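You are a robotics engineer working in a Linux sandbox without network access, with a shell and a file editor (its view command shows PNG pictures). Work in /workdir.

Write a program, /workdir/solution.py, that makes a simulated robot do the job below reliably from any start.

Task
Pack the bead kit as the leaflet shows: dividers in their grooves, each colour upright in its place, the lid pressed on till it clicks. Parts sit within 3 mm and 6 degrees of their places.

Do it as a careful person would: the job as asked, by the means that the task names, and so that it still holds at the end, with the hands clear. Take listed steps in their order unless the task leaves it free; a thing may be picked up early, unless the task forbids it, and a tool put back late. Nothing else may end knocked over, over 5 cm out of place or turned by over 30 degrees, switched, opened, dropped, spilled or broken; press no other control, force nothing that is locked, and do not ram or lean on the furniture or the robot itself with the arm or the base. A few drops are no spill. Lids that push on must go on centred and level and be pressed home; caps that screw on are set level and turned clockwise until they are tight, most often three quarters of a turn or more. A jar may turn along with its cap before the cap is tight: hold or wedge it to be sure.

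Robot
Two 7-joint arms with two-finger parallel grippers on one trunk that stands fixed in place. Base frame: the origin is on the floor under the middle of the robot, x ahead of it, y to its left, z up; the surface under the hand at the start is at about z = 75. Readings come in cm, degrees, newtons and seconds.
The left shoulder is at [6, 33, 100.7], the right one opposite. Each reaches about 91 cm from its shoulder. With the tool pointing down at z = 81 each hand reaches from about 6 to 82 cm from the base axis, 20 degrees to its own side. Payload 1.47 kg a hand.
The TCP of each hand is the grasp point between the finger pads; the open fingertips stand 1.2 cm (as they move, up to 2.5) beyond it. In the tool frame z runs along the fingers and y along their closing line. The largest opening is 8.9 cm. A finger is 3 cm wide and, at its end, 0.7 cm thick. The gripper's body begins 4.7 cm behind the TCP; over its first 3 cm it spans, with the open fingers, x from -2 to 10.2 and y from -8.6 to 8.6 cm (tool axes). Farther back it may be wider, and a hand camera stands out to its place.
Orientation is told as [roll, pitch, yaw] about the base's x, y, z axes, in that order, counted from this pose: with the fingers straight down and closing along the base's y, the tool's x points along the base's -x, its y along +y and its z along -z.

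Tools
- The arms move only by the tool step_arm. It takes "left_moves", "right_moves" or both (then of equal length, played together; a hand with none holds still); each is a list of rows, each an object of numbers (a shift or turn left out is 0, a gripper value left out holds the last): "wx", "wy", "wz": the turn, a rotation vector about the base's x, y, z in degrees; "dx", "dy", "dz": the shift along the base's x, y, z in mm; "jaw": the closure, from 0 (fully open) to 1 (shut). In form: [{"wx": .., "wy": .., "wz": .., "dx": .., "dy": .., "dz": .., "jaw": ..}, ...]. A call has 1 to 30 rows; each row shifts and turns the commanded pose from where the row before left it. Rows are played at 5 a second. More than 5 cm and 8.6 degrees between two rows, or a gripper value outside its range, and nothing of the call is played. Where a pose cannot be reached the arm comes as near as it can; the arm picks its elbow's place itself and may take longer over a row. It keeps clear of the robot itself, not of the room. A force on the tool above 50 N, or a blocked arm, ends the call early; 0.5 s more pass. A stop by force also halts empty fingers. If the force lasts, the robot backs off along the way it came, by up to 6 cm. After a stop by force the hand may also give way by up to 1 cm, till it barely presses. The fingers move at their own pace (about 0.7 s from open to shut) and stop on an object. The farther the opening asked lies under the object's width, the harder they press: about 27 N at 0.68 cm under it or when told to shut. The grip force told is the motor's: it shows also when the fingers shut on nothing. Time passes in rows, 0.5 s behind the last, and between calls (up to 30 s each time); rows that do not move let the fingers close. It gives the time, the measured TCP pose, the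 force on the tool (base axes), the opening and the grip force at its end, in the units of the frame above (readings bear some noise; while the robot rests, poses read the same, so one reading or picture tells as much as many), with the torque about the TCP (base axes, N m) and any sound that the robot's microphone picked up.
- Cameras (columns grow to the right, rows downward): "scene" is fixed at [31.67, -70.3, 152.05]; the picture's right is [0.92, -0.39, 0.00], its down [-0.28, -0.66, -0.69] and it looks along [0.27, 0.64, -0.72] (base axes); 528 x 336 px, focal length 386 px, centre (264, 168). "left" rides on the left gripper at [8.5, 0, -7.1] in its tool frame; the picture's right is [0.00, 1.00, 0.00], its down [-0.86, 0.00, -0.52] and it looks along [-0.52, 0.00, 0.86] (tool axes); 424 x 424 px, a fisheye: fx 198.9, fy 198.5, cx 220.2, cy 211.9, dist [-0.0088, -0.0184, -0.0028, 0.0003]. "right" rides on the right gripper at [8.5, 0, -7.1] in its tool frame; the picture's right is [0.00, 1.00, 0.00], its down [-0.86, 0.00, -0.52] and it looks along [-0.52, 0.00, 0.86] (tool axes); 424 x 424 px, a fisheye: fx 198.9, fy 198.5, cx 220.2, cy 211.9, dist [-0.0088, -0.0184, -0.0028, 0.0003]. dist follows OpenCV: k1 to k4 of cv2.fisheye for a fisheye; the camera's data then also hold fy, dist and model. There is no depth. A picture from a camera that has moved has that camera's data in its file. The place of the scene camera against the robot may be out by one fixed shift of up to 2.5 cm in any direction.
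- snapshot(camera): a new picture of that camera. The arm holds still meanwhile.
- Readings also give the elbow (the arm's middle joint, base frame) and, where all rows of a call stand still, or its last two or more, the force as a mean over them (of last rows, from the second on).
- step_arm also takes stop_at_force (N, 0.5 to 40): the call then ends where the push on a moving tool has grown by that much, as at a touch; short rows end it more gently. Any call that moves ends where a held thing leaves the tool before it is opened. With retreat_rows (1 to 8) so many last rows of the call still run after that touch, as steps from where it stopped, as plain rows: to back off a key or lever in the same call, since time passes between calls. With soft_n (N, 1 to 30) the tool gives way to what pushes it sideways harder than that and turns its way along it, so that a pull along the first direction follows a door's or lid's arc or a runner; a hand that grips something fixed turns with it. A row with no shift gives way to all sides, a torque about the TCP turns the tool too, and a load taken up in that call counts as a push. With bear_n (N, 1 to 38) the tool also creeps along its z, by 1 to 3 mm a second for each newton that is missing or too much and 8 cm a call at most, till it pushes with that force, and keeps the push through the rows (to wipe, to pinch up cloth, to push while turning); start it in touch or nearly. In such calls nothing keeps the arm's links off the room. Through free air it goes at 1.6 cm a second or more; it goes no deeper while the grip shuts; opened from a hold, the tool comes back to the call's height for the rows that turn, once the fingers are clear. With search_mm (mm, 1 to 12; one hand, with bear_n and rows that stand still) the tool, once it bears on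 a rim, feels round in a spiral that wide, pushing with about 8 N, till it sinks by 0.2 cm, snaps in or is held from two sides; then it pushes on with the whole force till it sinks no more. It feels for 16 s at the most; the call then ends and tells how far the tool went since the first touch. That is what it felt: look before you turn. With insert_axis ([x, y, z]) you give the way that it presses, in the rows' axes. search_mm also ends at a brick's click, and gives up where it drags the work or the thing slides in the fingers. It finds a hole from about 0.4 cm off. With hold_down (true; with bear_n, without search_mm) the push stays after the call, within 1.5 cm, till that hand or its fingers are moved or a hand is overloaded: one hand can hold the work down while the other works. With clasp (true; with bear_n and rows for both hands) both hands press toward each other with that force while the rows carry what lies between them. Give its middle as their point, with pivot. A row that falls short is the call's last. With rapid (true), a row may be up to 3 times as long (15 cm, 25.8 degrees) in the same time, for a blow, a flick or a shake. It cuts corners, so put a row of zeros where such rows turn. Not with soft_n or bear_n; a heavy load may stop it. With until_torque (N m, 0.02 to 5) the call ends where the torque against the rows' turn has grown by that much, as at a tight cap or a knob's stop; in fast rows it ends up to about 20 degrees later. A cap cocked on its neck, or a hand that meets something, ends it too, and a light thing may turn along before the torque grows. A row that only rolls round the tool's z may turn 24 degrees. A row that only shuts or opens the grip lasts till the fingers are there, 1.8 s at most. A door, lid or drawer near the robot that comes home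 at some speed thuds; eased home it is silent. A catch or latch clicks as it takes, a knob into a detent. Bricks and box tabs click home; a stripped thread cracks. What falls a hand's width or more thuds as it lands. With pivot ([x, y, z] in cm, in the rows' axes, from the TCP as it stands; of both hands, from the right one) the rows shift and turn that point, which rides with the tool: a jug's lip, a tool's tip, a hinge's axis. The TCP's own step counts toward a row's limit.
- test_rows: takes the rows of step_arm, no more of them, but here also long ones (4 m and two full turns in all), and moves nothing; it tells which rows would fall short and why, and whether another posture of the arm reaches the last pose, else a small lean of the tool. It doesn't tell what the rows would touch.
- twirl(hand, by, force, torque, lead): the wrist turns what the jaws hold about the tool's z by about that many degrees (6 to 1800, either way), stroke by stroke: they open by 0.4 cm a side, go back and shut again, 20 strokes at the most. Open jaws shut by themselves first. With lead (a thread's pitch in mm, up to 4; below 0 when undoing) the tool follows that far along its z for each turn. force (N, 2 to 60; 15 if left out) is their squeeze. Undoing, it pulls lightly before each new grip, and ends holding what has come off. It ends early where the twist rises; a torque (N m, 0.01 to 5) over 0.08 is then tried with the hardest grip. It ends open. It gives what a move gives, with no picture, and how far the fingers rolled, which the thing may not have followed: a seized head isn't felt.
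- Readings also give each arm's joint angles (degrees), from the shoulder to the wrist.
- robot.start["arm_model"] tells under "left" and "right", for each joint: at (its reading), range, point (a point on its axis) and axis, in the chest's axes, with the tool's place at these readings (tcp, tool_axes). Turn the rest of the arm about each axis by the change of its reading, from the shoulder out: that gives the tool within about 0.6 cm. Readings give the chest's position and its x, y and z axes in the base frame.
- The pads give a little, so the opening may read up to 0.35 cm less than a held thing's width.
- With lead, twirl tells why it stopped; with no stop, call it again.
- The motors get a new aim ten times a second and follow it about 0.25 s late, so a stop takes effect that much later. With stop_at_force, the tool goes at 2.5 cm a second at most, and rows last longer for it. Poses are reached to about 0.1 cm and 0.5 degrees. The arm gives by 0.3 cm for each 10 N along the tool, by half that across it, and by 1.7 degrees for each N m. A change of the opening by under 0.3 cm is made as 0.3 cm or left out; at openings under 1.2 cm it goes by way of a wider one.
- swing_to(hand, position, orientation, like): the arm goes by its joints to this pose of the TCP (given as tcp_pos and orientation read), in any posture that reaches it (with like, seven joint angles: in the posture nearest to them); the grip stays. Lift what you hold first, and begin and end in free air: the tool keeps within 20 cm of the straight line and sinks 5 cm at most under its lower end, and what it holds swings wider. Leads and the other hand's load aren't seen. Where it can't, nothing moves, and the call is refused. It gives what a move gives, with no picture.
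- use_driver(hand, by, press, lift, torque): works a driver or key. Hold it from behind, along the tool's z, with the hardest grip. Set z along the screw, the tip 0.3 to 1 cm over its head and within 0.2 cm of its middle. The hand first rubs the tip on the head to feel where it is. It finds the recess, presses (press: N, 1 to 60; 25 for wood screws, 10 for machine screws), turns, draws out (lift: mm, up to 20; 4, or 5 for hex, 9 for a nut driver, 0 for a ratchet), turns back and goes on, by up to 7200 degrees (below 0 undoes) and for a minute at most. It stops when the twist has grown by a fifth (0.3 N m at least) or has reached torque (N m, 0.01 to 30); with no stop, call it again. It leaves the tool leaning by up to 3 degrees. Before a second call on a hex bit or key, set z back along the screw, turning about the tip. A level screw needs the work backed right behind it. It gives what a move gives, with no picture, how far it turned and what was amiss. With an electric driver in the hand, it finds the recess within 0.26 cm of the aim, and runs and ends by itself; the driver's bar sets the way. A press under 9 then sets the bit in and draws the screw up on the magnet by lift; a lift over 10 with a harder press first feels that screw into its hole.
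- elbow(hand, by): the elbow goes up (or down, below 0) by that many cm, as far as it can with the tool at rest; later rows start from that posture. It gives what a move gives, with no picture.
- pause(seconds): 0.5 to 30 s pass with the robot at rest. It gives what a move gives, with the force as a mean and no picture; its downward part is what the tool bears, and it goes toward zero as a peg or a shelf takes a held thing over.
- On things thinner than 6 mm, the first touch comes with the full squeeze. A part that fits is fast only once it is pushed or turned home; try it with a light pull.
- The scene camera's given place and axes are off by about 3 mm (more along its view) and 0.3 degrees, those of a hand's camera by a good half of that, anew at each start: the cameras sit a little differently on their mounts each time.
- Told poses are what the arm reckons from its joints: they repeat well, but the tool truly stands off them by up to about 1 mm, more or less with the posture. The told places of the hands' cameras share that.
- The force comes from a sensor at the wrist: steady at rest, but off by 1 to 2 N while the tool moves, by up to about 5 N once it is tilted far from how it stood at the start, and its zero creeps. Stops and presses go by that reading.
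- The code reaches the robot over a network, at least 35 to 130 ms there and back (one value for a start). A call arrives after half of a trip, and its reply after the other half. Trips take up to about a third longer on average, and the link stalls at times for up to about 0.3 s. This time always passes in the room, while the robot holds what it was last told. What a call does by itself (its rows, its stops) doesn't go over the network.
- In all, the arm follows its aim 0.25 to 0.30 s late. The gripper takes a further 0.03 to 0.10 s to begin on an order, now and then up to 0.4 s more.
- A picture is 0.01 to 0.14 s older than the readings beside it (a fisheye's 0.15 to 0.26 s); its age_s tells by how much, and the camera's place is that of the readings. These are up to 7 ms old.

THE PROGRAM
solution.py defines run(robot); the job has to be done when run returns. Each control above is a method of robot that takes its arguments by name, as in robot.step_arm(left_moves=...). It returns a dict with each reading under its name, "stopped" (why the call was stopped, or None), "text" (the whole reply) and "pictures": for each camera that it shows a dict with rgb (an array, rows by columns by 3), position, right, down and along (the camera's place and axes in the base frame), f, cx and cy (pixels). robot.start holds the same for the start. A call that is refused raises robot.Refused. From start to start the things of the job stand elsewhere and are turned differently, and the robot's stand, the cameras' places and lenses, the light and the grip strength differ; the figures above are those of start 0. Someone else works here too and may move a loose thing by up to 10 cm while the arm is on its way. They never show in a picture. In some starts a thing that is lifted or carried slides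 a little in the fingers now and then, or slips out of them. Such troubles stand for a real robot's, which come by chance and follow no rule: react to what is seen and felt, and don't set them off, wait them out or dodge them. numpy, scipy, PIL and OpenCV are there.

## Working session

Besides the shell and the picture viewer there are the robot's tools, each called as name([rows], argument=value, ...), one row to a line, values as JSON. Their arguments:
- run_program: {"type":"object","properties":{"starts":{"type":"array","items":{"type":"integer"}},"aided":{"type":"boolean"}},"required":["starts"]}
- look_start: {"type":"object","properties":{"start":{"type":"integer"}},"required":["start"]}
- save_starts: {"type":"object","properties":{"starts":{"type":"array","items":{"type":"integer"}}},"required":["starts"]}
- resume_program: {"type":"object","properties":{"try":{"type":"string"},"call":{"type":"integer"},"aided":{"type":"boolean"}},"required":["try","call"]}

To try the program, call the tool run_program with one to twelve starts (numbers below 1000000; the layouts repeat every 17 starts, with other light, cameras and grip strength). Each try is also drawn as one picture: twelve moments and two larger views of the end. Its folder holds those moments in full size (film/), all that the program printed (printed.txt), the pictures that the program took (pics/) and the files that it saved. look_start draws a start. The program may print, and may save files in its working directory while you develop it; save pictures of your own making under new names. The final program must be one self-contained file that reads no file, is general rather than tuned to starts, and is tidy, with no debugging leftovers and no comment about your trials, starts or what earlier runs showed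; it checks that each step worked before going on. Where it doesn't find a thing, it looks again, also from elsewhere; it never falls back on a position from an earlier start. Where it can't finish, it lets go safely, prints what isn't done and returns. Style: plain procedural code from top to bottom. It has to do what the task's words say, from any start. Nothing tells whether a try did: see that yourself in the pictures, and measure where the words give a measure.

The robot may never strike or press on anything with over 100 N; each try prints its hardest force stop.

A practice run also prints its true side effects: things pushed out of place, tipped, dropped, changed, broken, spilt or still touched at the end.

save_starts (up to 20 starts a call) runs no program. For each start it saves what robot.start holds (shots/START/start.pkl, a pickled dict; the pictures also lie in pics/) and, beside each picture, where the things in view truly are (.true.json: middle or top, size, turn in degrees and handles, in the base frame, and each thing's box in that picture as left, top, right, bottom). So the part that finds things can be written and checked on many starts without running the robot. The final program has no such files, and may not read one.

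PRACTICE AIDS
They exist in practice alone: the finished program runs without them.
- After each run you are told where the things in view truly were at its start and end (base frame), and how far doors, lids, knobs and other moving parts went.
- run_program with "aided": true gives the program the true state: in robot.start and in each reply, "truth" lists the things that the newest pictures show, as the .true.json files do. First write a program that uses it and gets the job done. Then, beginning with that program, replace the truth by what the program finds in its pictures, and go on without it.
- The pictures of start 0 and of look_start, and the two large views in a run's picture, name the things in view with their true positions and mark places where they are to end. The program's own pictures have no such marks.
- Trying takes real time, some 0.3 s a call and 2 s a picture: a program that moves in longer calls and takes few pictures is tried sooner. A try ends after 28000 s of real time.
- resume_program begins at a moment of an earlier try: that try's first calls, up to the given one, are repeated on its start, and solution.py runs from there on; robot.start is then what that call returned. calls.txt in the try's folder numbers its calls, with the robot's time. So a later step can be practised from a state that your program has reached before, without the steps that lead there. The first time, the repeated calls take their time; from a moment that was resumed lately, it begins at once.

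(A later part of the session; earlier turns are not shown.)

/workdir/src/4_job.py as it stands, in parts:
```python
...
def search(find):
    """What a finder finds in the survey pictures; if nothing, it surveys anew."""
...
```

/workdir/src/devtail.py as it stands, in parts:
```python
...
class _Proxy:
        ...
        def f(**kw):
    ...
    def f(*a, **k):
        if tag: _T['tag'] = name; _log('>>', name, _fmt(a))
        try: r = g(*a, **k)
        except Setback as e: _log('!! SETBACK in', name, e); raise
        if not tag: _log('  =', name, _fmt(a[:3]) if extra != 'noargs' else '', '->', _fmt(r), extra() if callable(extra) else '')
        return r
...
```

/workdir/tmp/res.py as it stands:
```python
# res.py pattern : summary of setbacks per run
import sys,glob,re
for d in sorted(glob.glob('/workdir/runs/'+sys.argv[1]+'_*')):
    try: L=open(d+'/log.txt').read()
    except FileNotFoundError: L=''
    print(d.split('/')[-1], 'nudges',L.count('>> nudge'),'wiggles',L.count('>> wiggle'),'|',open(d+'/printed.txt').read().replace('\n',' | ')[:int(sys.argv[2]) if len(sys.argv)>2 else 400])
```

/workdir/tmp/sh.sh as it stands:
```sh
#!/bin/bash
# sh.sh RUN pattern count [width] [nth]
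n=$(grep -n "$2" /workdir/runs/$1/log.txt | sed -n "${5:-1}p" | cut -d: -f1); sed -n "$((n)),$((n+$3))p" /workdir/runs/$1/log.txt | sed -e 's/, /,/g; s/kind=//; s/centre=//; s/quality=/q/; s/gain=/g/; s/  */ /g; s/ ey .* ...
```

run_program(starts=[17,20,24,26,27,30,31,32,33], aided=true)

```text
start 17: the program ran to its end; ended at 940 s after 637 calls; force stops 0; side effects: none; picture: runs/023_start17/film.png
truly, at the start (base frame, cm): long divider middle [73.5, -10.0, 77.2], turned -90.0 degrees; short divider middle [67.0, 8.5, 77.2], turned 0.0 degrees; short divider middle [67.0, 12.5, 77.2], turned 0.0 degrees; short divider middle [67.0, 16.5, 77.2], turned 0.0 degrees; short divider middle [67.0, 20.5, 77.2], turned 0.0 degrees; pony bead pack middle [50.7, -33.2, 77.7], turned 13.0 degrees; pony bead pack middle [56.4, 25.3, 77.7], turned 141.0 degrees; pony bead pack middle [73.8, -25.7, 77.7], turned 146.0 degrees; pony bead pack middle [64.9, 27.6, 76.5], turned 128.0 degrees; elastic cord reel middle [52.5, -40.6, 77.7], turned 134.0 degrees; elastic cord reel middle [56.1, 13.7, 77.7], turned -167.0 degrees; pony bead pack middle [45.9, 20.1, 77.7], turned -163.0 degrees; pony bead pack middle [48.9, -26.4, 77.7], turned -17.0 degrees; pony bead pack middle [59.4, -32.9, 77.7], turned -128.0 degrees; pony bead pack middle [71.2, -33.1, 77.7], turned -84.0 degrees; bead kit lid middle [50.8, -10.0, 78.0], turned -90.0 degrees
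truly, at the end (base frame, cm): long divider middle [64.1, -10.0, 77.6], turned -90.0 degrees; short divider middle [64.1, -2.7, 77.6], turned 0.0 degrees; short divider middle [64.1, -7.6, 77.6], turned 0.0 degrees; short divider middle [64.1, -12.5, 77.6], turned 0.0 degrees; short divider middle [64.1, -17.4, 77.6], turned 0.0 degrees; pony bead pack middle [66.6, -0.2, 78.1], turned 54.0 degrees; pony bead pack middle [66.6, -5.2, 78.1], turned 100.0 degrees; pony bead pack middle [66.5, -10.1, 78.1], turned 175.0 degrees; pony bead pack middle [66.6, -15.0, 78.1], turned 93.0 degrees; elastic cord reel middle [66.6, -19.8, 78.1], turned 170.0 degrees; elastic cord reel middle [61.6, -0.1, 78.1], turned -175.0 degrees; pony bead pack middle [61.6, -5.1, 78.1], turned 176.0 degrees; pony bead pack middle [61.7, -10.1, 78.1], turned 12.0 degrees; pony bead pack middle [61.6, -14.9, 78.1], turned -98.0 degrees; pony bead pack middle [61.7, -19.8, 78.1], turned -44.0 degrees; bead kit lid middle [64.1, -10.0, 80.4], turned -90.0 degrees
short divider 1: it slipped out of the fingers.
cell 2 (orange): it slipped out of the fingers.
The kit is packed and its lid has clicked.
elbow 45.0 time 940 pics 107

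start 20: the program ran to its end; ended at 742 s after 535 calls; force stops 0; side effects: none; picture: runs/023_start20/film.png
truly, at the start (base frame, cm): long divider middle [68.5, -5.0, 77.2], turned -90.0 degrees; short divider middle [62.0, 13.5, 77.2], turned 0.0 degrees; short divider middle [62.0, 17.5, 77.2], turned 0.0 degrees; short divider middle [62.0, 21.5, 77.2], turned 0.0 degrees; short divider middle [62.0, 25.5, 77.2], turned 0.0 degrees; pony bead pack middle [66.8, -36.2, 77.7], turned 179.0 degrees; pony bead pack middle [47.3, 27.0, 77.7], turned 19.0 degrees; pony bead pack middle [68.6, -24.0, 77.7], turned 93.0 degrees; pony bead pack middle [45.2, 14.5, 77.7], turned -58.0 degrees; elastic cord reel middle [50.1, -36.6, 77.7], turned 146.0 degrees; elastic cord reel middle [66.4, 33.4, 76.5], turned -115.0 degrees; pony bead pack middle [54.4, 34.7, 76.6], turned 173.0 degrees; pony bead pack middle [62.5, -24.7, 77.7], turned 97.0 degrees; pony bead pack middle [43.0, -30.6, 77.7], turned 36.0 degrees; pony bead pack middle [75.0, -32.4, 76.5], turned -104.0 degrees; bead kit lid middle [45.8, -5.0, 78.0], turned -90.0 degrees
truly, at the end (base frame, cm): long divider middle [59.1, -4.9, 77.6], turned -90.0 degrees; short divider middle [59.2, 2.4, 77.6], turned 0.0 degrees; short divider middle [59.2, -2.5, 77.6], turned 0.0 degrees; short divider middle [59.2, -7.4, 77.6], turned 0.0 degrees; short divider middle [59.1, -12.3, 77.6], turned 0.0 degrees; pony bead pack middle [61.5, 4.9, 78.1], turned -144.0 degrees; pony bead pack middle [61.7, 0.1, 78.1], turned -11.0 degrees; pony bead pack middle [61.6, -4.9, 78.1], turned 123.0 degrees; pony bead pack middle [61.5, -9.8, 78.1], turned -78.0 degrees; elastic cord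 reel middle [61.5, -14.7, 78.1], turned -173.0 degrees; elastic cord reel middle [56.7, 4.9, 78.1], turned -155.0 degrees; pony bead pack middle [56.7, 0.0, 78.1], turned -23.0 degrees; pony bead pack middle [56.8, -5.0, 78.1], turned 127.0 degrees; pony bead pack middle [56.8, -9.8, 78.1], turned 65.0 degrees; pony bead pack middle [56.7, -14.7, 78.1], turned -77.0 degrees; bead kit lid middle [59.1, -4.9, 80.4], turned -90.0 degrees
The kit is packed and its lid has clicked.
elbow 42.0 time 742 pics 81

start 24: the program ran to its end; ended at 879 s after 596 calls; force stops 0; side effects: none; picture: runs/023_start24/film.png
truly, at the start (base frame, cm): long divider middle [63.5, 0.0, 77.2], turned -90.0 degrees; short divider middle [57.0, 18.5, 77.2], turned 0.0 degrees; short divider middle [57.0, 22.5, 77.2], turned 0.0 degrees; short divider middle [57.0, 26.5, 77.2], turned 0.0 degrees; short divider middle [57.0, 30.5, 77.2], turned 0.0 degrees; pony bead pack middle [47.3, -32.6, 77.7], turned 147.0 degrees; pony bead pack middle [39.4, 16.4, 77.7], turned 16.0 degrees; pony bead pack middle [59.4, -19.9, 77.7], turned 149.0 degrees; pony bead pack middle [36.4, 21.7, 77.7], turned -161.0 degrees; elastic cord reel middle [41.0, -27.3, 77.7], turned 66.0 degrees; elastic cord reel middle [37.5, 33.1, 77.7], turned -111.0 degrees; pony bead pack middle [70.1, 30.3, 76.6], turned -95.0 degrees; pony bead pack middle [50.7, -16.4, 77.7], turned -52.0 degrees; pony bead pack middle [61.8, -33.5, 77.7], turned -154.0 degrees; pony bead pack middle [66.3, -15.5, 77.7], turned -105.0 degrees; bead kit lid middle [40.8, 0.0, 78.0], turned -90.0 degrees
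truly, at the end (base frame, cm): long divider middle [54.1, 0.0, 77.6], turned -90.0 degrees; short divider middle [54.1, 7.3, 77.6], turned 0.0 degrees; short divider middle [54.1, 2.4, 77.6], turned 0.0 degrees; short divider middle [54.1, -2.5, 77.6], turned 0.0 degrees; short divider middle [54.1, -7.4, 77.6], turned 0.0 degrees; pony bead pack middle [56.5, 9.8, 78.1], turned 176.0 degrees; pony bead pack middle [56.5, 5.0, 78.1], turned 7.0 degrees; pony bead pack middle [56.5, -0.1, 78.1], turned 168.0 degrees; pony bead pack middle [56.7, -5.0, 78.1], turned -169.0 degrees; elastic cord reel middle [56.5, -9.8, 78.1], turned 78.0 degrees; elastic cord reel middle [51.5, 9.8, 78.1], turned -148.0 degrees; pony bead pack middle [51.7, 5.0, 78.1], turned 137.0 degrees; pony bead pack middle [51.7, 0.1, 78.1], turned -52.0 degrees; pony bead pack middle [51.8, -4.9, 78.1], turned -114.0 degrees; pony bead pack middle [51.8, -9.8, 78.1], turned -84.0 degrees; bead kit lid middle [54.1, 0.0, 80.4], turned -90.0 degrees
cell 5 (reel): the fingers missed it.
The kit is packed and its lid has clicked.
elbow 37.8 time 879 pics 97

start 26: the program ran to its end; ended at 678 s after 498 calls; force stops 0; side effects: none; picture: runs/023_start26/film.png
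truly, at the start (base frame, cm): long divider middle [58.5, 0.0, 77.2], turned -90.0 degrees; short divider middle [52.0, 18.5, 77.2], turned 0.0 degrees; short divider middle [52.0, 22.5, 77.2], turned 0.0 degrees; short divider middle [52.0, 26.5, 77.2], turned 0.0 degrees; short divider middle [52.0, 30.5, 77.2], turned 0.0 degrees; pony bead pack middle [55.5, -35.1, 77.7], turned 95.0 degrees; pony bead pack middle [36.2, 28.0, 77.7], turned -74.0 degrees; pony bead pack middle [46.9, -18.8, 77.7], turned 173.0 degrees; pony bead pack middle [32.7, 34.0, 77.7], turned 62.0 degrees; elastic cord reel middle [40.5, -27.1, 77.7], turned -149.0 degrees; elastic cord reel middle [30.4, 20.6, 77.7], turned -18.0 degrees; pony bead pack middle [57.6, 34.8, 77.7], turned 51.0 degrees; pony bead pack middle [42.0, -18.5, 77.7], turned -90.0 degrees; pony bead pack middle [36.4, -21.2, 77.7], turned -19.0 degrees; pony bead pack middle [63.8, -29.1, 76.5], turned 115.0 degrees; bead kit lid middle [35.8, 0.0, 78.0], turned -90.0 degrees
truly, at the end (base frame, cm): long divider middle [49.1, 0.0, 77.6], turned -90.0 degrees; short divider middle [49.1, 7.4, 77.6], turned 0.0 degrees; short divider middle [49.1, 2.5, 77.6], turned 0.0 degrees; short divider middle [49.1, -2.4, 77.6], turned 0.0 degrees; short divider middle [49.1, -7.3, 77.6], turned 0.0 degrees; pony bead pack middle [51.4, 9.8, 78.1], turned 136.0 degrees; pony bead pack middle [51.5, 4.9, 78.1], turned -104.0 degrees; pony bead pack middle [51.6, 0.0, 78.1], turned -167.0 degrees; pony bead pack middle [51.6, -4.9, 78.1], turned 22.0 degrees; elastic cord reel middle [51.5, -9.8, 78.1], turned -122.0 degrees; elastic cord reel middle [46.7, 9.9, 78.1], turned -32.0 degrees; pony bead pack middle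 [46.7, 5.0, 78.1], turned 10.0 degrees; pony bead pack middle [46.7, 0.0, 78.1], turned -80.0 degrees; pony bead pack middle [46.7, -4.9, 78.1], turned -9.0 degrees; pony bead pack middle [46.8, -9.8, 78.1], turned 146.0 degrees; bead kit lid middle [49.1, 0.0, 80.4], turned -90.0 degrees
The kit is packed and its lid has clicked.
elbow 36.4 time 678 pics 78

start 27: the program ran to its end; ended at 746 s after 536 calls; force stops 0; side effects: none; picture: runs/023_start27/film.png
truly, at the start (base frame, cm): long divider middle [63.5, -10.0, 77.2], turned -90.0 degrees; short divider middle [57.0, 8.5, 77.2], turned 0.0 degrees; short divider middle [57.0, 12.5, 77.2], turned 0.0 degrees; short divider middle [57.0, 16.5, 77.2], turned 0.0 degrees; short divider middle [57.0, 20.5, 77.2], turned 0.0 degrees; pony bead pack middle [64.0, -44.3, 77.7], turned 124.0 degrees; pony bead pack middle [45.2, 22.5, 77.7], turned 112.0 degrees; pony bead pack middle [56.9, -28.6, 77.7], turned 7.0 degrees; pony bead pack middle [60.5, 25.1, 77.7], turned -6.0 degrees; elastic cord reel middle [37.5, -31.4, 77.7], turned -129.0 degrees; elastic cord reel middle [36.0, 17.0, 77.7], turned -1.0 degrees; pony bead pack middle [54.0, 28.4, 76.5], turned -71.0 degrees; pony bead pack middle [52.0, -29.1, 77.7], turned -81.0 degrees; pony bead pack middle [44.3, -42.7, 77.7], turned 53.0 degrees; pony bead pack middle [65.4, -25.5, 77.7], turned 13.0 degrees; bead kit lid middle [40.8, -10.0, 78.0], turned -90.0 degrees
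truly, at the end (base frame, cm): long divider middle [54.1, -10.0, 77.6], turned -90.0 degrees; short divider middle [54.1, -2.6, 77.6], turned 0.0 degrees; short divider middle [54.1, -7.5, 77.6], turned 0.0 degrees; short divider middle [54.1, -12.4, 77.6], turned 0.0 degrees; short divider middle [54.2, -17.3, 77.6], turned 0.0 degrees; pony bead pack middle [56.6, -0.2, 78.1], turned 171.0 degrees; pony bead pack middle [56.6, -5.0, 78.1], turned 92.0 degrees; pony bead pack middle [56.6, -9.8, 78.1], turned 28.0 degrees; pony bead pack middle [56.7, -14.9, 78.1], turned -35.0 degrees; elastic cord reel middle [56.5, -19.7, 78.1], turned -101.0 degrees; elastic cord reel middle [51.7, -0.2, 78.1], turned -11.0 degrees; pony bead pack middle [51.7, -5.1, 78.1], turned -102.0 degrees; pony bead pack middle [51.9, -9.9, 78.1], turned -53.0 degrees; pony bead pack middle [51.7, -14.9, 78.1], turned 102.0 degrees; pony bead pack middle [51.6, -19.7, 78.1], turned 43.0 degrees; bead kit lid middle [54.1, -10.0, 80.4], turned -90.0 degrees
The kit is packed and its lid has clicked.
elbow 44.6 time 746 pics 82

start 30: the program ran to its end; ended at 861 s after 615 calls; force stops 0; side effects: none; picture: runs/023_start30/film.png
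truly, at the start (base frame, cm): long divider middle [63.5, 0.0, 77.2], turned -90.0 degrees; short divider middle [57.0, 18.5, 77.2], turned 0.0 degrees; short divider middle [57.0, 22.5, 77.2], turned 0.0 degrees; short divider middle [57.0, 26.5, 77.2], turned 0.0 degrees; short divider middle [57.0, 30.5, 77.2], turned 0.0 degrees; pony bead pack middle [61.2, -34.6, 77.7], turned -8.0 degrees; pony bead pack middle [41.0, 30.9, 77.7], turned -107.0 degrees; pony bead pack middle [62.5, -18.8, 77.7], turned 12.0 degrees; pony bead pack middle [39.3, 18.9, 77.7], turned 75.0 degrees; elastic cord reel middle [46.0, -35.5, 77.7], turned -33.0 degrees; elastic cord reel middle [49.3, 34.5, 77.7], turned 162.0 degrees; pony bead pack middle [64.0, 34.4, 77.7], turned 152.0 degrees; pony bead pack middle [51.0, -17.2, 77.7], turned 51.0 degrees; pony bead pack middle [70.0, -29.8, 76.6], turned 92.0 degrees; pony bead pack middle [59.7, -28.7, 77.7], turned -75.0 degrees; bead kit lid middle [40.8, 0.0, 78.0], turned -90.0 degrees
truly, at the end (base frame, cm): long divider middle [54.1, 0.0, 77.6], turned -90.0 degrees; short divider middle [54.1, 7.4, 77.6], turned 0.0 degrees; short divider middle [54.1, 2.4, 77.6], turned 0.0 degrees; short divider middle [54.1, -2.4, 77.6], turned 0.0 degrees; short divider middle [54.0, -7.3, 77.6], turned 0.0 degrees; pony bead pack middle [56.6, 9.8, 78.1], turned 33.0 degrees; pony bead pack middle [56.6, 4.9, 78.1], turned -137.0 degrees; pony bead pack middle [56.6, 0.0, 78.1], turned 34.0 degrees; pony bead pack middle [56.5, -5.0, 78.1], turned 64.0 degrees; elastic cord reel middle [56.6, -9.8, 78.1], turned 9.0 degrees; elastic cord reel middle [51.7, 9.8, 78.1], turned 146.0 degrees; pony bead pack middle [51.5,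 5.0, 78.1], turned 112.0 degrees; pony bead pack middle [51.7, 0.0, 78.1], turned 71.0 degrees; pony bead pack middle [51.8, -4.9, 78.1], turned -129.0 degrees; pony bead pack middle [51.7, -9.8, 78.1], turned -45.0 degrees; bead kit lid middle [54.1, 0.0, 80.4], turned -90.0 degrees
cell 9 (blue): it slipped out of the fingers.
The kit is packed and its lid has clicked.
elbow 34.4 time 861 pics 99

start 31: the program ran to its end; ended at 777 s after 555 calls; force stops 0; side effects: none; picture: runs/023_start31/film.png
truly, at the start (base frame, cm): long divider middle [63.5, -5.0, 77.2], turned -90.0 degrees; short divider middle [57.0, 13.5, 77.2], turned 0.0 degrees; short divider middle [57.0, 17.5, 77.2], turned 0.0 degrees; short divider middle [57.0, 21.5, 77.2], turned 0.0 degrees; short divider middle [57.0, 25.5, 77.2], turned 0.0 degrees; pony bead pack middle [49.6, -36.3, 77.7], turned 159.0 degrees; pony bead pack middle [31.2, 26.1, 76.6], turned 92.0 degrees; pony bead pack middle [54.3, -21.8, 77.7], turned -164.0 degrees; pony bead pack middle [40.2, 14.3, 77.7], turned 18.0 degrees; elastic cord reel middle [59.5, -38.0, 77.7], turned -87.0 degrees; elastic cord reel middle [48.2, 32.7, 77.0], turned -58.0 degrees; pony bead pack middle [42.4, 23.4, 77.7], turned 173.0 degrees; pony bead pack middle [43.8, -21.4, 77.7], turned -146.0 degrees; pony bead pack middle [42.0, -31.6, 77.7], turned -127.0 degrees; pony bead pack middle [62.5, -32.5, 77.7], turned 88.0 degrees; bead kit lid middle [40.8, -5.0, 78.0], turned -90.0 degrees
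truly, at the end (base frame, cm): long divider middle [54.0, -5.1, 77.6], turned -90.0 degrees; short divider middle [54.0, 2.3, 77.6], turned 0.0 degrees; short divider middle [54.0, -2.6, 77.6], turned 0.0 degrees; short divider middle [54.0, -7.5, 77.6], turned 0.0 degrees; short divider middle [54.0, -12.4, 77.6], turned 0.0 degrees; pony bead pack middle [56.5, 4.7, 78.1], turned -168.0 degrees; pony bead pack middle [56.4, -0.1, 78.1], turned -134.0 degrees; pony bead pack middle [56.5, -5.1, 78.1], turned -144.0 degrees; pony bead pack middle [56.5, -10.1, 78.1], turned 8.0 degrees; elastic cord reel middle [56.4, -14.9, 78.1], turned -47.0 degrees; elastic cord reel middle [51.5, 4.7, 78.1], turned -56.0 degrees; pony bead pack middle [51.6, -0.3, 78.1], turned 153.0 degrees; pony bead pack middle [51.7, -5.0, 78.1], turned -125.0 degrees; pony bead pack middle [51.5, -10.0, 78.1], turned -97.0 degrees; pony bead pack middle [51.6, -14.8, 78.1], turned 121.0 degrees; bead kit lid middle [54.0, -5.1, 80.4], turned -90.0 degrees
The kit is packed and its lid has clicked.
elbow 40.7 time 777 pics 84

start 32: the program ran to its end; ended at 900 s after 614 calls; force stops 0; side effects: none; picture: runs/023_start32/film.png
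truly, at the start (base frame, cm): long divider middle [68.5, 0.0, 77.2], turned -90.0 degrees; short divider middle [62.0, 18.5, 77.2], turned 0.0 degrees; short divider middle [62.0, 22.5, 77.2], turned 0.0 degrees; short divider middle [62.0, 26.5, 77.2], turned 0.0 degrees; short divider middle [62.0, 30.5, 77.2], turned 0.0 degrees; pony bead pack middle [43.5, -24.7, 77.7], turned 130.0 degrees; pony bead pack middle [37.8, 26.3, 77.0], turned 66.0 degrees; pony bead pack middle [62.7, -15.9, 77.7], turned -172.0 degrees; pony bead pack middle [58.6, 37.7, 76.5], turned 79.0 degrees; elastic cord reel middle [59.9, -23.5, 77.7], turned -72.0 degrees; elastic cord reel middle [37.8, 17.3, 77.0], turned -140.0 degrees; pony bead pack middle [48.8, 19.5, 77.7], turned 38.0 degrees; pony bead pack middle [42.8, -19.0, 77.7], turned 17.0 degrees; pony bead pack middle [54.6, -34.3, 77.7], turned 45.0 degrees; pony bead pack middle [74.0, -26.2, 76.5], turned 106.0 degrees; bead kit lid middle [45.8, 0.0, 78.0], turned -90.0 degrees
truly, at the end (base frame, cm): long divider middle [59.1, 0.0, 77.6], turned -90.0 degrees; short divider middle [59.1, 7.4, 77.6], turned 0.0 degrees; short divider middle [59.1, 2.5, 77.6], turned 0.0 degrees; short divider middle [59.1, -2.4, 77.6], turned 0.0 degrees; short divider middle [59.1, -7.3, 77.6], turned 0.0 degrees; pony bead pack middle [61.6, 9.8, 78.1], turned 163.0 degrees; pony bead pack middle [61.7, 5.0, 78.1], turned 127.0 degrees; pony bead pack middle [61.5, 0.2, 78.1], turned -101.0 degrees; pony bead pack middle [61.6, -4.8, 78.1], turned 38.0 degrees; elastic cord reel middle [61.5, -9.7, 78.1], turned -54.0 degrees; elastic cord reel middle [56.8, 9.9, 78.1], turned -98.0 degrees; pony bead pack middle [56.6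, 5.0, 78.1], turned 18.0 degrees; pony bead pack middle [56.7, 0.1, 78.1], turned 27.0 degrees; pony bead pack middle [56.8, -4.8, 78.1], turned 84.0 degrees; pony bead pack middle [56.7, -9.7, 78.1], turned 136.0 degrees; bead kit lid middle [59.1, 0.0, 80.4], turned -90.0 degrees
long divider: the divider stands too high.
The kit is packed and its lid has clicked.
elbow 38.8 time 900 pics 96

start 33: the program ran to its end; ended at 909 s after 656 calls; force stops 0; side effects: none; picture: runs/023_start33/film.png
truly, at the start (base frame, cm): long divider middle [63.5, 0.0, 77.2], turned -90.0 degrees; short divider middle [57.0, 18.5, 77.2], turned 0.0 degrees; short divider middle [57.0, 22.5, 77.2], turned 0.0 degrees; short divider middle [57.0, 26.5, 77.2], turned 0.0 degrees; short divider middle [57.0, 30.5, 77.2], turned 0.0 degrees; pony bead pack middle [60.5, -35.5, 77.7], turned 127.0 degrees; pony bead pack middle [42.1, 34.7, 77.7], turned 60.0 degrees; pony bead pack middle [46.4, -19.3, 77.7], turned -177.0 degrees; pony bead pack middle [38.8, 23.7, 77.7], turned -68.0 degrees; elastic cord reel middle [44.5, -35.6, 77.7], turned 79.0 degrees; elastic cord reel middle [35.9, 18.1, 77.7], turned 93.0 degrees; pony bead pack middle [36.5, 29.8, 77.7], turned 81.0 degrees; pony bead pack middle [37.2, -19.8, 77.7], turned -51.0 degrees; pony bead pack middle [45.4, -28.8, 77.7], turned -137.0 degrees; pony bead pack middle [70.2, -24.7, 76.6], turned 83.0 degrees; bead kit lid middle [40.8, 0.0, 78.0], turned -90.0 degrees
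truly, at the end (base frame, cm): long divider middle [54.1, 0.1, 77.6], turned -90.0 degrees; short divider middle [54.1, 7.4, 77.6], turned 0.0 degrees; short divider middle [54.1, 2.5, 77.6], turned 0.0 degrees; short divider middle [54.1, -2.4, 77.6], turned 0.0 degrees; short divider middle [54.1, -7.3, 77.6], turned 0.0 degrees; pony bead pack middle [56.6, 9.8, 78.1], turned 169.0 degrees; pony bead pack middle [56.5, 5.0, 78.1], turned 20.0 degrees; pony bead pack middle [56.6, 0.2, 78.1], turned -157.0 degrees; pony bead pack middle [56.6, -4.8, 78.1], turned -79.0 degrees; elastic cord reel middle [56.5, -9.7, 78.1], turned 101.0 degrees; elastic cord reel middle [51.7, 9.9, 78.1], turned 144.0 degrees; pony bead pack middle [51.6, 5.0, 78.1], turned 51.0 degrees; pony bead pack middle [51.8, 0.1, 78.1], turned -41.0 degrees; pony bead pack middle [51.8, -4.9, 78.1], turned -107.0 degrees; pony bead pack middle [51.7, -9.8, 78.1], turned -169.0 degrees; bead kit lid middle [54.1, 0.0, 80.4], turned -90.0 degrees
short divider 3: it slipped out of the fingers.
lid: the lid is not where it was.
The kit is packed and its lid has clicked.
elbow 34.5 time 909 pics 112
```

```bash
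cd /workdir
cd tmp; cat > t37.py <<'E'
import re,glob,sys,numpy as np
np.set_printoptions(suppress=True,precision=2,linewidth=200)
F=[];B=[];LAST=[]
for d in sorted(glob.glob('/workdir/runs/'+sys.argv[1]+'_*')):
    L=open(d+'/log.txt').read().split('\n'); fresh=False; last={}; boxes=[]
    for i,l in enumerate(L):
        m=re.match(r'>> stand_in_cell \((\w+), (\d+)',l)
        if m: fresh=True; hand=m[1]; rel=None
        m=re.match(r'>> centre_in_cell \((\d+)',l)
        if m:
            idx=int(m[1])
            if fresh: rel=np.array(re.search(r'\[([^\]]*)\]',L[i-2])[1].split(','),float)
        m=re.search(r'= fit_top \(pic\d+, (\w+), \[([^\]]*)\]\) -> \(\[([^\]]*)\], ([\d.]+)',l)
        if m:
            a=np.array(m[2].split(),float); b=np.array(m[3].split(),float); last[idx]=(b-a)[:2]
            if fresh: F.append([idx,hand=='left',*(b-a)[:2],*(rel-a)[:2]]); fresh=False
    LAST+=list(last.values())
F=np.array(F); LAST=np.array(LAST)
for i in range(10): f=F[F[:,0]==i]; print(i,len(f),'miss',f[:,2:4].mean(0),f[:,2:4].std(0),'tcp-cell',f[:,4:6].mean(0),f[:,4:6].std(0))
for h in (0,1): f=F[F[:,1]==h]; print('hand',h,len(f),f[:,2:].mean(0),f[:,2:].std(0))
print('final',LAST.mean(0),LAST.std(0),np.sort(np.linalg.norm(LAST,axis=1))[-8:])
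E
python t37.py 023; python res.py 023 0; ./sh.sh 023_start24 "put_round (4)" 24 140; ./sh.sh 023_start32 "press_divider" 26 120
```

```text
0 9 miss [ 0.07 -0.01] [0.1  0.04] tcp-cell [ 0.02 -0.07] [0.1  0.07]
1 9 miss [ 0.1  -0.02] [0.08 0.05] tcp-cell [ 0.05 -0.01] [0.07 0.04]
2 9 miss [0.09 0.01] [0.07 0.04] tcp-cell [0.06 0.03] [0.07 0.05]
3 9 miss [ 0.02 -0.04] [0.06 0.06] tcp-cell [ 0.03 -0.03] [0.07 0.04]
4 9 miss [-0.01  0.04] [0.07 0.03] tcp-cell [-0.02  0.15] [0.05 0.04]
5 9 miss [ 0.08 -0.07] [0.07 0.05] tcp-cell [ 0.08 -0.18] [0.06 0.03]
6 9 miss [0.14 0.  ] [0.12 0.04] tcp-cell [0.12 0.02] [0.08 0.05]
7 9 miss [ 0.07 -0.02] [0.06 0.04] tcp-cell [0.03 0.  ] [0.05 0.03]
8 9 miss [ 0.13 -0.  ] [0.08 0.05] tcp-cell [0.07 0.03] [0.07 0.06]
9 9 miss [0.05 0.05] [0.09 0.05] tcp-cell [0.02 0.15] [0.06 0.04]
hand 0 56 [0.06 0.01 0.03 0.05] [0.09 0.05 0.08 0.09]
hand 1 34 [ 0.09 -0.03  0.07 -0.06] [0.09 0.06 0.08 0.09]
final [0.02 0.03] [0.07 0.07] [0.17 0.17 0.18 0.18 0.18 0.18 0.19 0.21]
023_start17 nudges 3 wiggles 2 | 
023_start20 nudges 1 wiggles 4 | 
023_start24 nudges 4 wiggles 0 | 
023_start26 nudges 2 wiggles 0 | 
023_start27 nudges 6 wiggles 4 | 
023_start30 nudges 2 wiggles 8 | 
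023_start31 nudges 2 wiggles 3 | 
023_start32 nudges 4 wiggles 5 | 
023_start33 nudges 2 wiggles 1 | 
>> put_round (4)
>> pick_round (right,{reel [ 40.96 -27.33 77.7 ] tilt=0 yaw=26.96 g12.82 q2.43})
 = plan_grasp -> ([ 40.96 -27.33 80.76 0. 0. -30. ],4.60,0.70) 
 467 l [56.34,-4.7,88.02] [0.1,0.1,0.1] F [0.2,-0.2,-0.4] op 5.53 
 470 l [58.11,35.1,93.98] [-0.2,0.2,60.1] F [0.3,-0.2,0.0] op 5.53 
 473 r [46.96,-16.95,85.89] [0.1,0.1,-30.1] F [-0.1,0.0,0.5] op 4.55 
 snap 43 right
 475 r [41.03,-27.33,84.99] [0.1,0.1,-30.1] F [0.1,0.0,0.4] op 4.55 
 476 r [41.02,-27.31,84.88] [0.1,0.2,-30.1] F [0.1,0.2,0.3] op 4.55 
 snap 44 right
 = fit_round 2 {reel [ 40.96 -27.37 77.7 ] tilt=0 yaw=18.63 g7.29 q1.77} [ 7.31 5.56 1.18 -9.13 -0.4 ]
 = fit_round 1 {reel [ 40.98 -27.37 77.7 ] tilt=0 yaw=11.74 g8.38 q2.84} [ 8.37 6.63 3.54 -3.59 1.67]
 = plan_grasp -> ([ 40.96 -27.37 80.76 0. 0. -30. ],4.60,0.70) 
>> grasp_round (right,{reel [ 40.96 -27.37 77.7 ] tilt=0 yaw=18.63 g7.29 q1.77})
 = plan_grasp -> ([ 40.96 -27.37 80.76 0. 0. -30. ],4.60,0.70) 
 478 r [40.98,-27.41,84.97] [0.1,0.1,-30.1] F [0.4,-0.1,0.5] op 4.55 
 479 r [40.99,-27.38,84.49] [0.1,0.2,-30.1] F [0.1,-0.1,0.6] op 4.55 
>> feel_in (right,[ 40.96 -27.37 80.76 0. 0. -30. ],1.30,0.55,0)
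 480 r [40.99,-27.31,82.85] [0.0,-0.2,-30.1] F [-0.4,-0.2,1.1] op 4.55 
 481 r [40.96,-27.46,82.43] [0.0,0.2,-29.7] F [-0.4,-0.2,0.5] op 4.55 
 482 r [40.92,-27.33,82.01] [-0.1,-0.1,-30.1] F [-0.2,-0.4,0.7] op 4.55 
 484 r [40.94,-27.32,80.75] [-0.1,-0.1,-30.1] F [0.1,-0.4,0.4] op 4.55 
 486 r [40.96,-27.32,80.71] [-0.1,-0.1,-30.1] F [0.1,-0.2,0.4] op 0.0 
!! SETBACK in grasp_round the fingers missed it
!! SETBACK in pick_round the fingers missed it
>> press_divider (0)
 84 r [59.11,-2.69,84.91] [-0.2,10.2,-90.5] F [0.3,-0.6,0.1] op 1.48 
 86 r [59.43,9.94,85.0] [0.0,-0.3,-90.4] F [0.4,-0.5,0.1] op 0.0 
>> feel_in (right,[ 59.44 9.88 80.76 0. 0. -90.2 ],2.40,0.55)
 88 r [59.46,9.94,83.85] [0.0,0.2,-89.9] F [0.5,-0.5,0.2] op 0.0 
 89 r [59.45,9.86,83.51] [0.0,0.2,-90.4] F [0.4,-0.7,-0.1] op 0.0 
 90 r [59.47,9.87,83.1] [0.0,-0.3,-90.4] F [0.3,-0.7,0.2] op 0.0 
 91 r [59.5,9.89,83.05] [0.0,-0.3,-90.4] F [0.0,-1.0,0.5] op 0.0 TOUCH 
>> wiggle (right,[ 59.44 9.88 80.76 0. 0. -90.2 ],0.12)
 96 r [59.44,9.84,82.99] [0.1,-0.2,-90.4] F [0.2,-1.0,3.5] op 0.0 
>> wiggle (right,[ 59.44 9.88 80.76 0. 0. -90.2 ],0.20)
 100 r [59.38,9.81,82.99] [0.0,-0.2,-90.4] F [0.1,-0.8,3.0] op 0.0 
>> wiggle (right,[ 59.44 9.88 80.76 0. 0. -90.2 ],0.20)
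 105 r [59.42,9.83,82.99] [0.0,-0.3,-90.4] F [0.1,-2.0,3.2] op 0.0 
>> wiggle (right,[ 59.44 9.88 80.76 0. 0. -90.2 ],0.30)
 110 r [59.36,9.87,82.2] [0.0,-0.3,-90.4] F [0.0,-0.8,0.1] op 0.0 
!! SETBACK in press_divider the divider stands too high
!! SETBACK in put_divider the divider stands too high
>> let_go (right)
 111 r [59.36,9.87,82.2] [0.0,-0.3,-89.9] F [0.0,-0.8,0.1] op 0.8 
 112 r [59.41,9.84,86.03] [0.0,-0.3,-89.9] F [0.4,-0.6,0.3] op 0.8 
>> put_divider (0)
>> press_divider (0)
 114 r [59.33,9.87,85.08] [0.0,0.2,-89.9] F [0.1,-0.3,0.1] op 0.0 
>> feel_in (right,[ 59.44 9.88 80.76 0. 0. -90.2 ],2.40,0.55)
 115 r [59.5,9.83,84.01] [0.0,-0.3,-90.4] F [0.0,-0.4,0.0] op 0.0 
 116 r [59.42,9.94,83.56] [0.0,0.2,-89.9] F [0.1,-0.6,0.1] op 0.0 
```

```bash
cd /workdir/tmp; ./sh.sh 023_start32 "put_divider (0)" 34 130 | tail -22;  ./sh.sh 023_start32 "press_divider" 22 120 2 | tail -12; for d in ../runs/023_*; do echo $d $(grep "^>> " $d/log.txt | grep -v "feel_in" | awk '$2=="wiggle"{printf "%s ", prev} $2!="wiggle"{prev=$2 $3 $4}' | cut -c1-200); done
```

```text
 71 r [58.68,-3.1,84.94] [-0.3,9.9,-90.1] F [0.0,-1.1,0.2] op 0.24 
 snap 15 right
 TRUTH long divider [58.7,-0.3,82.4] -90.0 1
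 = fit_outline -> ([59.1 0.09 79.8 -0.2 ],0.96) 
>> feel_in (right,[ 59.09 -2.72 80.13 0. 10. -90.2 ],3.60,1.50)
 73 r [59.08,-2.68,84.47] [0.2,9.9,-90.0] F [0.3,-1.0,0.1] op 0.24 
 74 r [59.08,-2.77,84.07] [0.3,9.9,-90.0] F [0.1,-0.8,0.1] op 0.24 
 75 r [59.11,-2.67,83.67] [-0.2,10.4,-90.5] F [-0.1,-1.0,0.2] op 0.24 
 77 r [59.08,-2.69,81.96] [-0.2,10.3,-90.5] F [0.1,-0.9,0.1] op 0.24 TOUCH 
>> wiggle (right,[ 59.09 -2.72 80.13 0. 10. -90.2 ],0.12)
 82 r [59.13,-2.7,81.56] [-0.2,10.7,-90.5] F [0.0,-3.5,2.4] op 0.24 
 83 r [59.09,-2.66,81.52] [-0.2,10.2,-90.5] F [-0.2,-0.8,0.0] op 1.48 
>> press_divider (0)
 84 r [59.11,-2.69,84.91] [-0.2,10.2,-90.5] F [0.3,-0.6,0.1] op 1.48 
 86 r [59.43,9.94,85.0] [0.0,-0.3,-90.4] F [0.4,-0.5,0.1] op 0.0 
>> feel_in (right,[ 59.44 9.88 80.76 0. 0. -90.2 ],2.40,0.55)
 88 r [59.46,9.94,83.85] [0.0,0.2,-89.9] F [0.5,-0.5,0.2] op 0.0 
 89 r [59.45,9.86,83.51] [0.0,0.2,-90.4] F [0.4,-0.7,-0.1] op 0.0 
 90 r [59.47,9.87,83.1] [0.0,-0.3,-90.4] F [0.3,-0.7,0.2] op 0.0 
 91 r [59.5,9.89,83.05] [0.0,-0.3,-90.4] F [0.0,-1.0,0.5] op 0.0 TOUCH 
>> wiggle (right,[ 59.44 9.88 80.76 0. 0. -90.2 ],0.12)
 96 r [59.44,9.84,82.99] [0.1,-0.2,-90.4] F [0.2,-1.0,3.5] op 0.0 
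 117 r [59.44,9.86,83.2] [0.1,0.2,-90.4] F [0.0,-0.6,0.2] op 0.0 
 120 r [59.48,9.87,80.96] [0.0,0.2,-90.4] F [-0.1,-0.7,1.2] op 0.0 TOUCH 
 121 r [59.43,9.93,85.01] [0.0,0.3,-90.4] F [-0.1,-0.9,-0.2] op 0.0 
 124 r [59.32,-9.7,85.03] [0.0,0.3,-90.4] F [0.3,-0.5,0.2] op 0.0 
>> feel_in (right,[ 59.37 -9.72 80.76 0. 0. -90.2 ],2.40,0.55)
 125 r [59.38,-9.73,83.96] [0.0,-0.2,-89.9] F [-0.1,-0.9,-0.1] op 0.0 
 126 r [59.36,-9.71,83.55] [0.0,-0.2,-90.4] F [0.1,-0.7,0.1] op 0.0 
 127 r [59.38,-9.73,83.13] [0.0,0.3,-89.9] F [0.0,-0.6,0.0] op 0.0 
 130 r [59.43,-9.74,80.97] [0.0,0.2,-89.9] F [-0.1,-0.8,0.9] op 0.0 TOUCH 
>> put_divider (1)
>> survey (right,0)
 131 r [59.43,-9.77,84.98] [0.0,0.3,-89.9] F [0.2,-0.8,-0.1] op 0.0 
../runs/023_start17 put_divider(0) put_lid()
../runs/023_start20 put_divider(1) put_divider(1) put_divider(1) put_divider(2)
../runs/023_start24
../runs/023_start26
../runs/023_start27 put_divider(0) put_divider(0) put_divider(0) put_divider(0)
../runs/023_start30 put_divider(0) put_divider(0) put_divider(0) put_divider(1) put_divider(2) put_divider(2) put_divider(4) put_lid()
../runs/023_start31 put_divider(0) put_divider(0) put_divider(0)
../runs/023_start32 put_divider(0) press_divider(0) press_divider(0) press_divider(0) press_divider(0)
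../runs/023_start33 put_divider(0)
```

```bash
cd /workdir/tmp; cat > t38.py <<'E'
import re,glob,sys,numpy as np
# per divider insertion: heights above goal after each touch / wiggle
for d in sorted(sum([glob.glob('/workdir/runs/'+a+'_*') for a in sys.argv[1:]],[])):
    L=open(d+'/log.txt').read().split('\n'); out=''; cur=None; goal=None
    for i,l in enumerate(L):
        m=re.match(r'>> (\w+) \((\w*)',l)
        if m and m[1] not in('feel_in','wiggle'): cur=(m[1],m[2]); goal=None
        if m and m[1]=='feel_in' and cur[0] in('put_divider','put_lid'):
            g=np.array(re.search(r'\[([^\]]*)\]',l)[1].split(),float); goal=g; out+=' | %s%s p%d:'%(cur[0][4],cur[1],g[4]); n=0; hand=l.split('(')[1][0]; out+=hand
        m=re.match(r'   \d+ [lr] \[([^\]]*)\] \[[^\]]*\] F \[([^\]]*)\] op (\S+)',l)
        if m and goal is not None:
            n+=1
            if (n>=4 or 'TOUCH' in l) and float(m[3])<1.3: out+=' %.1f'%(float(m[1].split(',')[2])-goal[2])
            if float(m[3])>1.3: goal=None
    print(d[-7:],out)
E
python t38.py 019 023
```

```text
_start1  | d0 p0:r 1.9 0.3 | d1 p0:l 1.9 1.2 | d2 p0:l 1.2 | d3 p0:l 1.2 | d4 p0:l 3.2 1.2
start12  | d0 p10:r -0.0 | d1 p0:l 1.1 | d2 p-10:l 0.0 | d3 p-10:l 0.0 | d4 p-20:l -0.0
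_start6  | d0 p0:l 0.1 | d1 p0:l 1.1 | d2 p0:l 1.2 | d3 p0:l 3.0 1.8 1.2 | d4 p0:l 1.2
_start7  | d0 p0:r -0.0 | d1 p0:l 1.2 | d2 p0:l 1.2 | d3 p0:l 1.2 | d4 p0:l 2.0 1.2
start17  | d0 p10:r 2.2 0.8 | d2 p-10:l -0.0 | d3 p-10:l 0.0 | d4 p-20:l 0.1 | l p0:r 1.0 0.2
start20  | d0 p0:r 0.0 | d1 p0:l 3.2 3.1 1.7 1.0 | d2 p0:l 3.0 1.1 | d3 p0:l 1.2 | d4 p0:l 1.2 | l p0:r 0.1
start24  | d0 p0:r -0.0 | d1 p0:l 1.2 | d2 p0:l 1.2 | d3 p0:l 1.2 | d4 p0:l 1.2 | l p0:l 0.1
start26  | d0 p0:r 0.0 | d1 p0:l 1.2 | d2 p0:l 1.1 | d3 p0:l 1.2 | d4 p0:l 1.1 | l p0:r 0.1
start27  | d0 p0:r 2.0 1.9 1.8 1.9 1.2 | d1 p0:l 1.1 | d2 p0:l 1.1 | d3 p0:l 1.1 | d4 p0:l 1.2 | l p0:r 0.1
start30  | d0 p0:r 1.9 1.7 1.5 0.7 | d1 p0:l 1.8 1.2 | d2 p0:l 3.3 1.6 1.2 | d3 p0:l 1.2 | d4 p0:l 2.4 1.3 | l p0:r 0.8 0.1
start31  | d0 p0:r 2.0 1.9 1.9 1.0 | d1 p0:l 1.1 | d2 p0:l 1.2 | d3 p0:l 1.1 | d4 p0:l 1.1 | l p0:r 0.1
start32  | d0 p10:r 1.8 1.4 | d2 p0:l 1.2 | d3 p0:l 1.2 | d4 p0:l 1.2 | l p0:l 0.1
start33  | d0 p0:r 2.2 1.1 | d1 p0:l 1.1 | d2 p0:l 1.1 | d4 p0:l 1.1
```

```bash
cd /workdir/tmp; cat > t39.py <<'E'
import re,glob,sys,numpy as np
# slip events: time since grip, way travelled, where it landed
for d in sorted(sum([glob.glob('/workdir/runs/'+a+'_*') for a in sys.argv[1:]],[])):
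    try: L=open(d+'/log.txt').read().split('\n')
    except: continue
    R=lambda l:re.match(r'   (\d+) [lr] \[([^\]]*)\] \[[^\]]*\] F \[([^\]]*)\] op (\S+)',l)
    for i,l in enumerate(L):
        if 'left the tool' in l:
            m=R(l); p=np.array(m[2].split(','),float); step=[x for x in L[:i] if x.startswith('>> put_')][-1][3:]
            prev=[R(x) for x in L[:i] if R(x)]; k=len(prev)-1; w=float(prev[k][4])
            while abs(float(prev[k-1][4])-w)<.15: k-=1
            g=np.array(prev[k][2].split(','),float)
            T=[x.strip()[6:] for x in L[i:i+60] if 'TRUTH' in x][:2]
            print(d[-11:],step,'dt',int(m[1])-int(prev[k][1]),'moved',(p-g).round(1),'from',g[:2].round(1),T)
E
python t39.py 01[1259] 023
```

```text
012_start11 put_in_cell (left, {kind=green centre=[45.63 28.08 77.7 ] tilt=0 yaw=-5.89 gain=17.96 quality=0.91}, 3) dt 2 moved [ 3.6 -4.1  4.3] from [45.7 28.1] ['pony bead pack [46.0, 27.9, 77.7] -125.0 0', 'pony bead pack [66.4, 5.1, 82.5] -147.0 0']
012_start11 put_in_cell (right, {kind=reel centre=[ 58.98 -23.49  77.7 ] tilt=0 yaw=8.46 gain=13.60 quality=1.35}, 4) dt 3 moved [ 4.2 13.8  4.5] from [ 58.9 -23.5] ['elastic cord reel [61.5, -14.6, 77.7] 130.0 0', 'elastic cord reel [66.4, 0.3, 82.4] 151.0 0']
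/015_start5 put_divider ((0, 7.35), 9.70) dt 1 moved [0.  0.  4.1] from [61.9 28.5] ['short divider [59.1, 17.3, 82.6] 0.0 0', 'short divider [59.0, 17.3, 77.6] 0.0 0']
/015_start8 put_round (0) dt 6 moved [-24.3  16.    2. ] from [ 67.2 -30. ] ['pony bead pack [43.1, -14.0, 77.7] -108.0 0']
023_start17 put_divider (1) dt 1 moved [-0.  -0.   3.8] from [67.1  8.4] ['short divider [64.0, -2.6, 82.4] 0.0 0']
023_start17 put_round (1) dt 3 moved [-4.5 -8.6  4.6] from [56.4 25.2] ['pony bead pack [53.6, 19.8, 77.7] 125.0 0']
023_start30 put_round (8) dt 8 moved [-7.3  8.6  6.8] from [ 69.8 -29.7] ['pony bead pack [63.6, -21.1, 77.8] -87.0 90']
023_start33 put_divider (3) dt 1 moved [-0.1 -0.   3.9] from [57.  26.5] ['short divider [54.0, -2.4, 82.6] 0.0 0']
```

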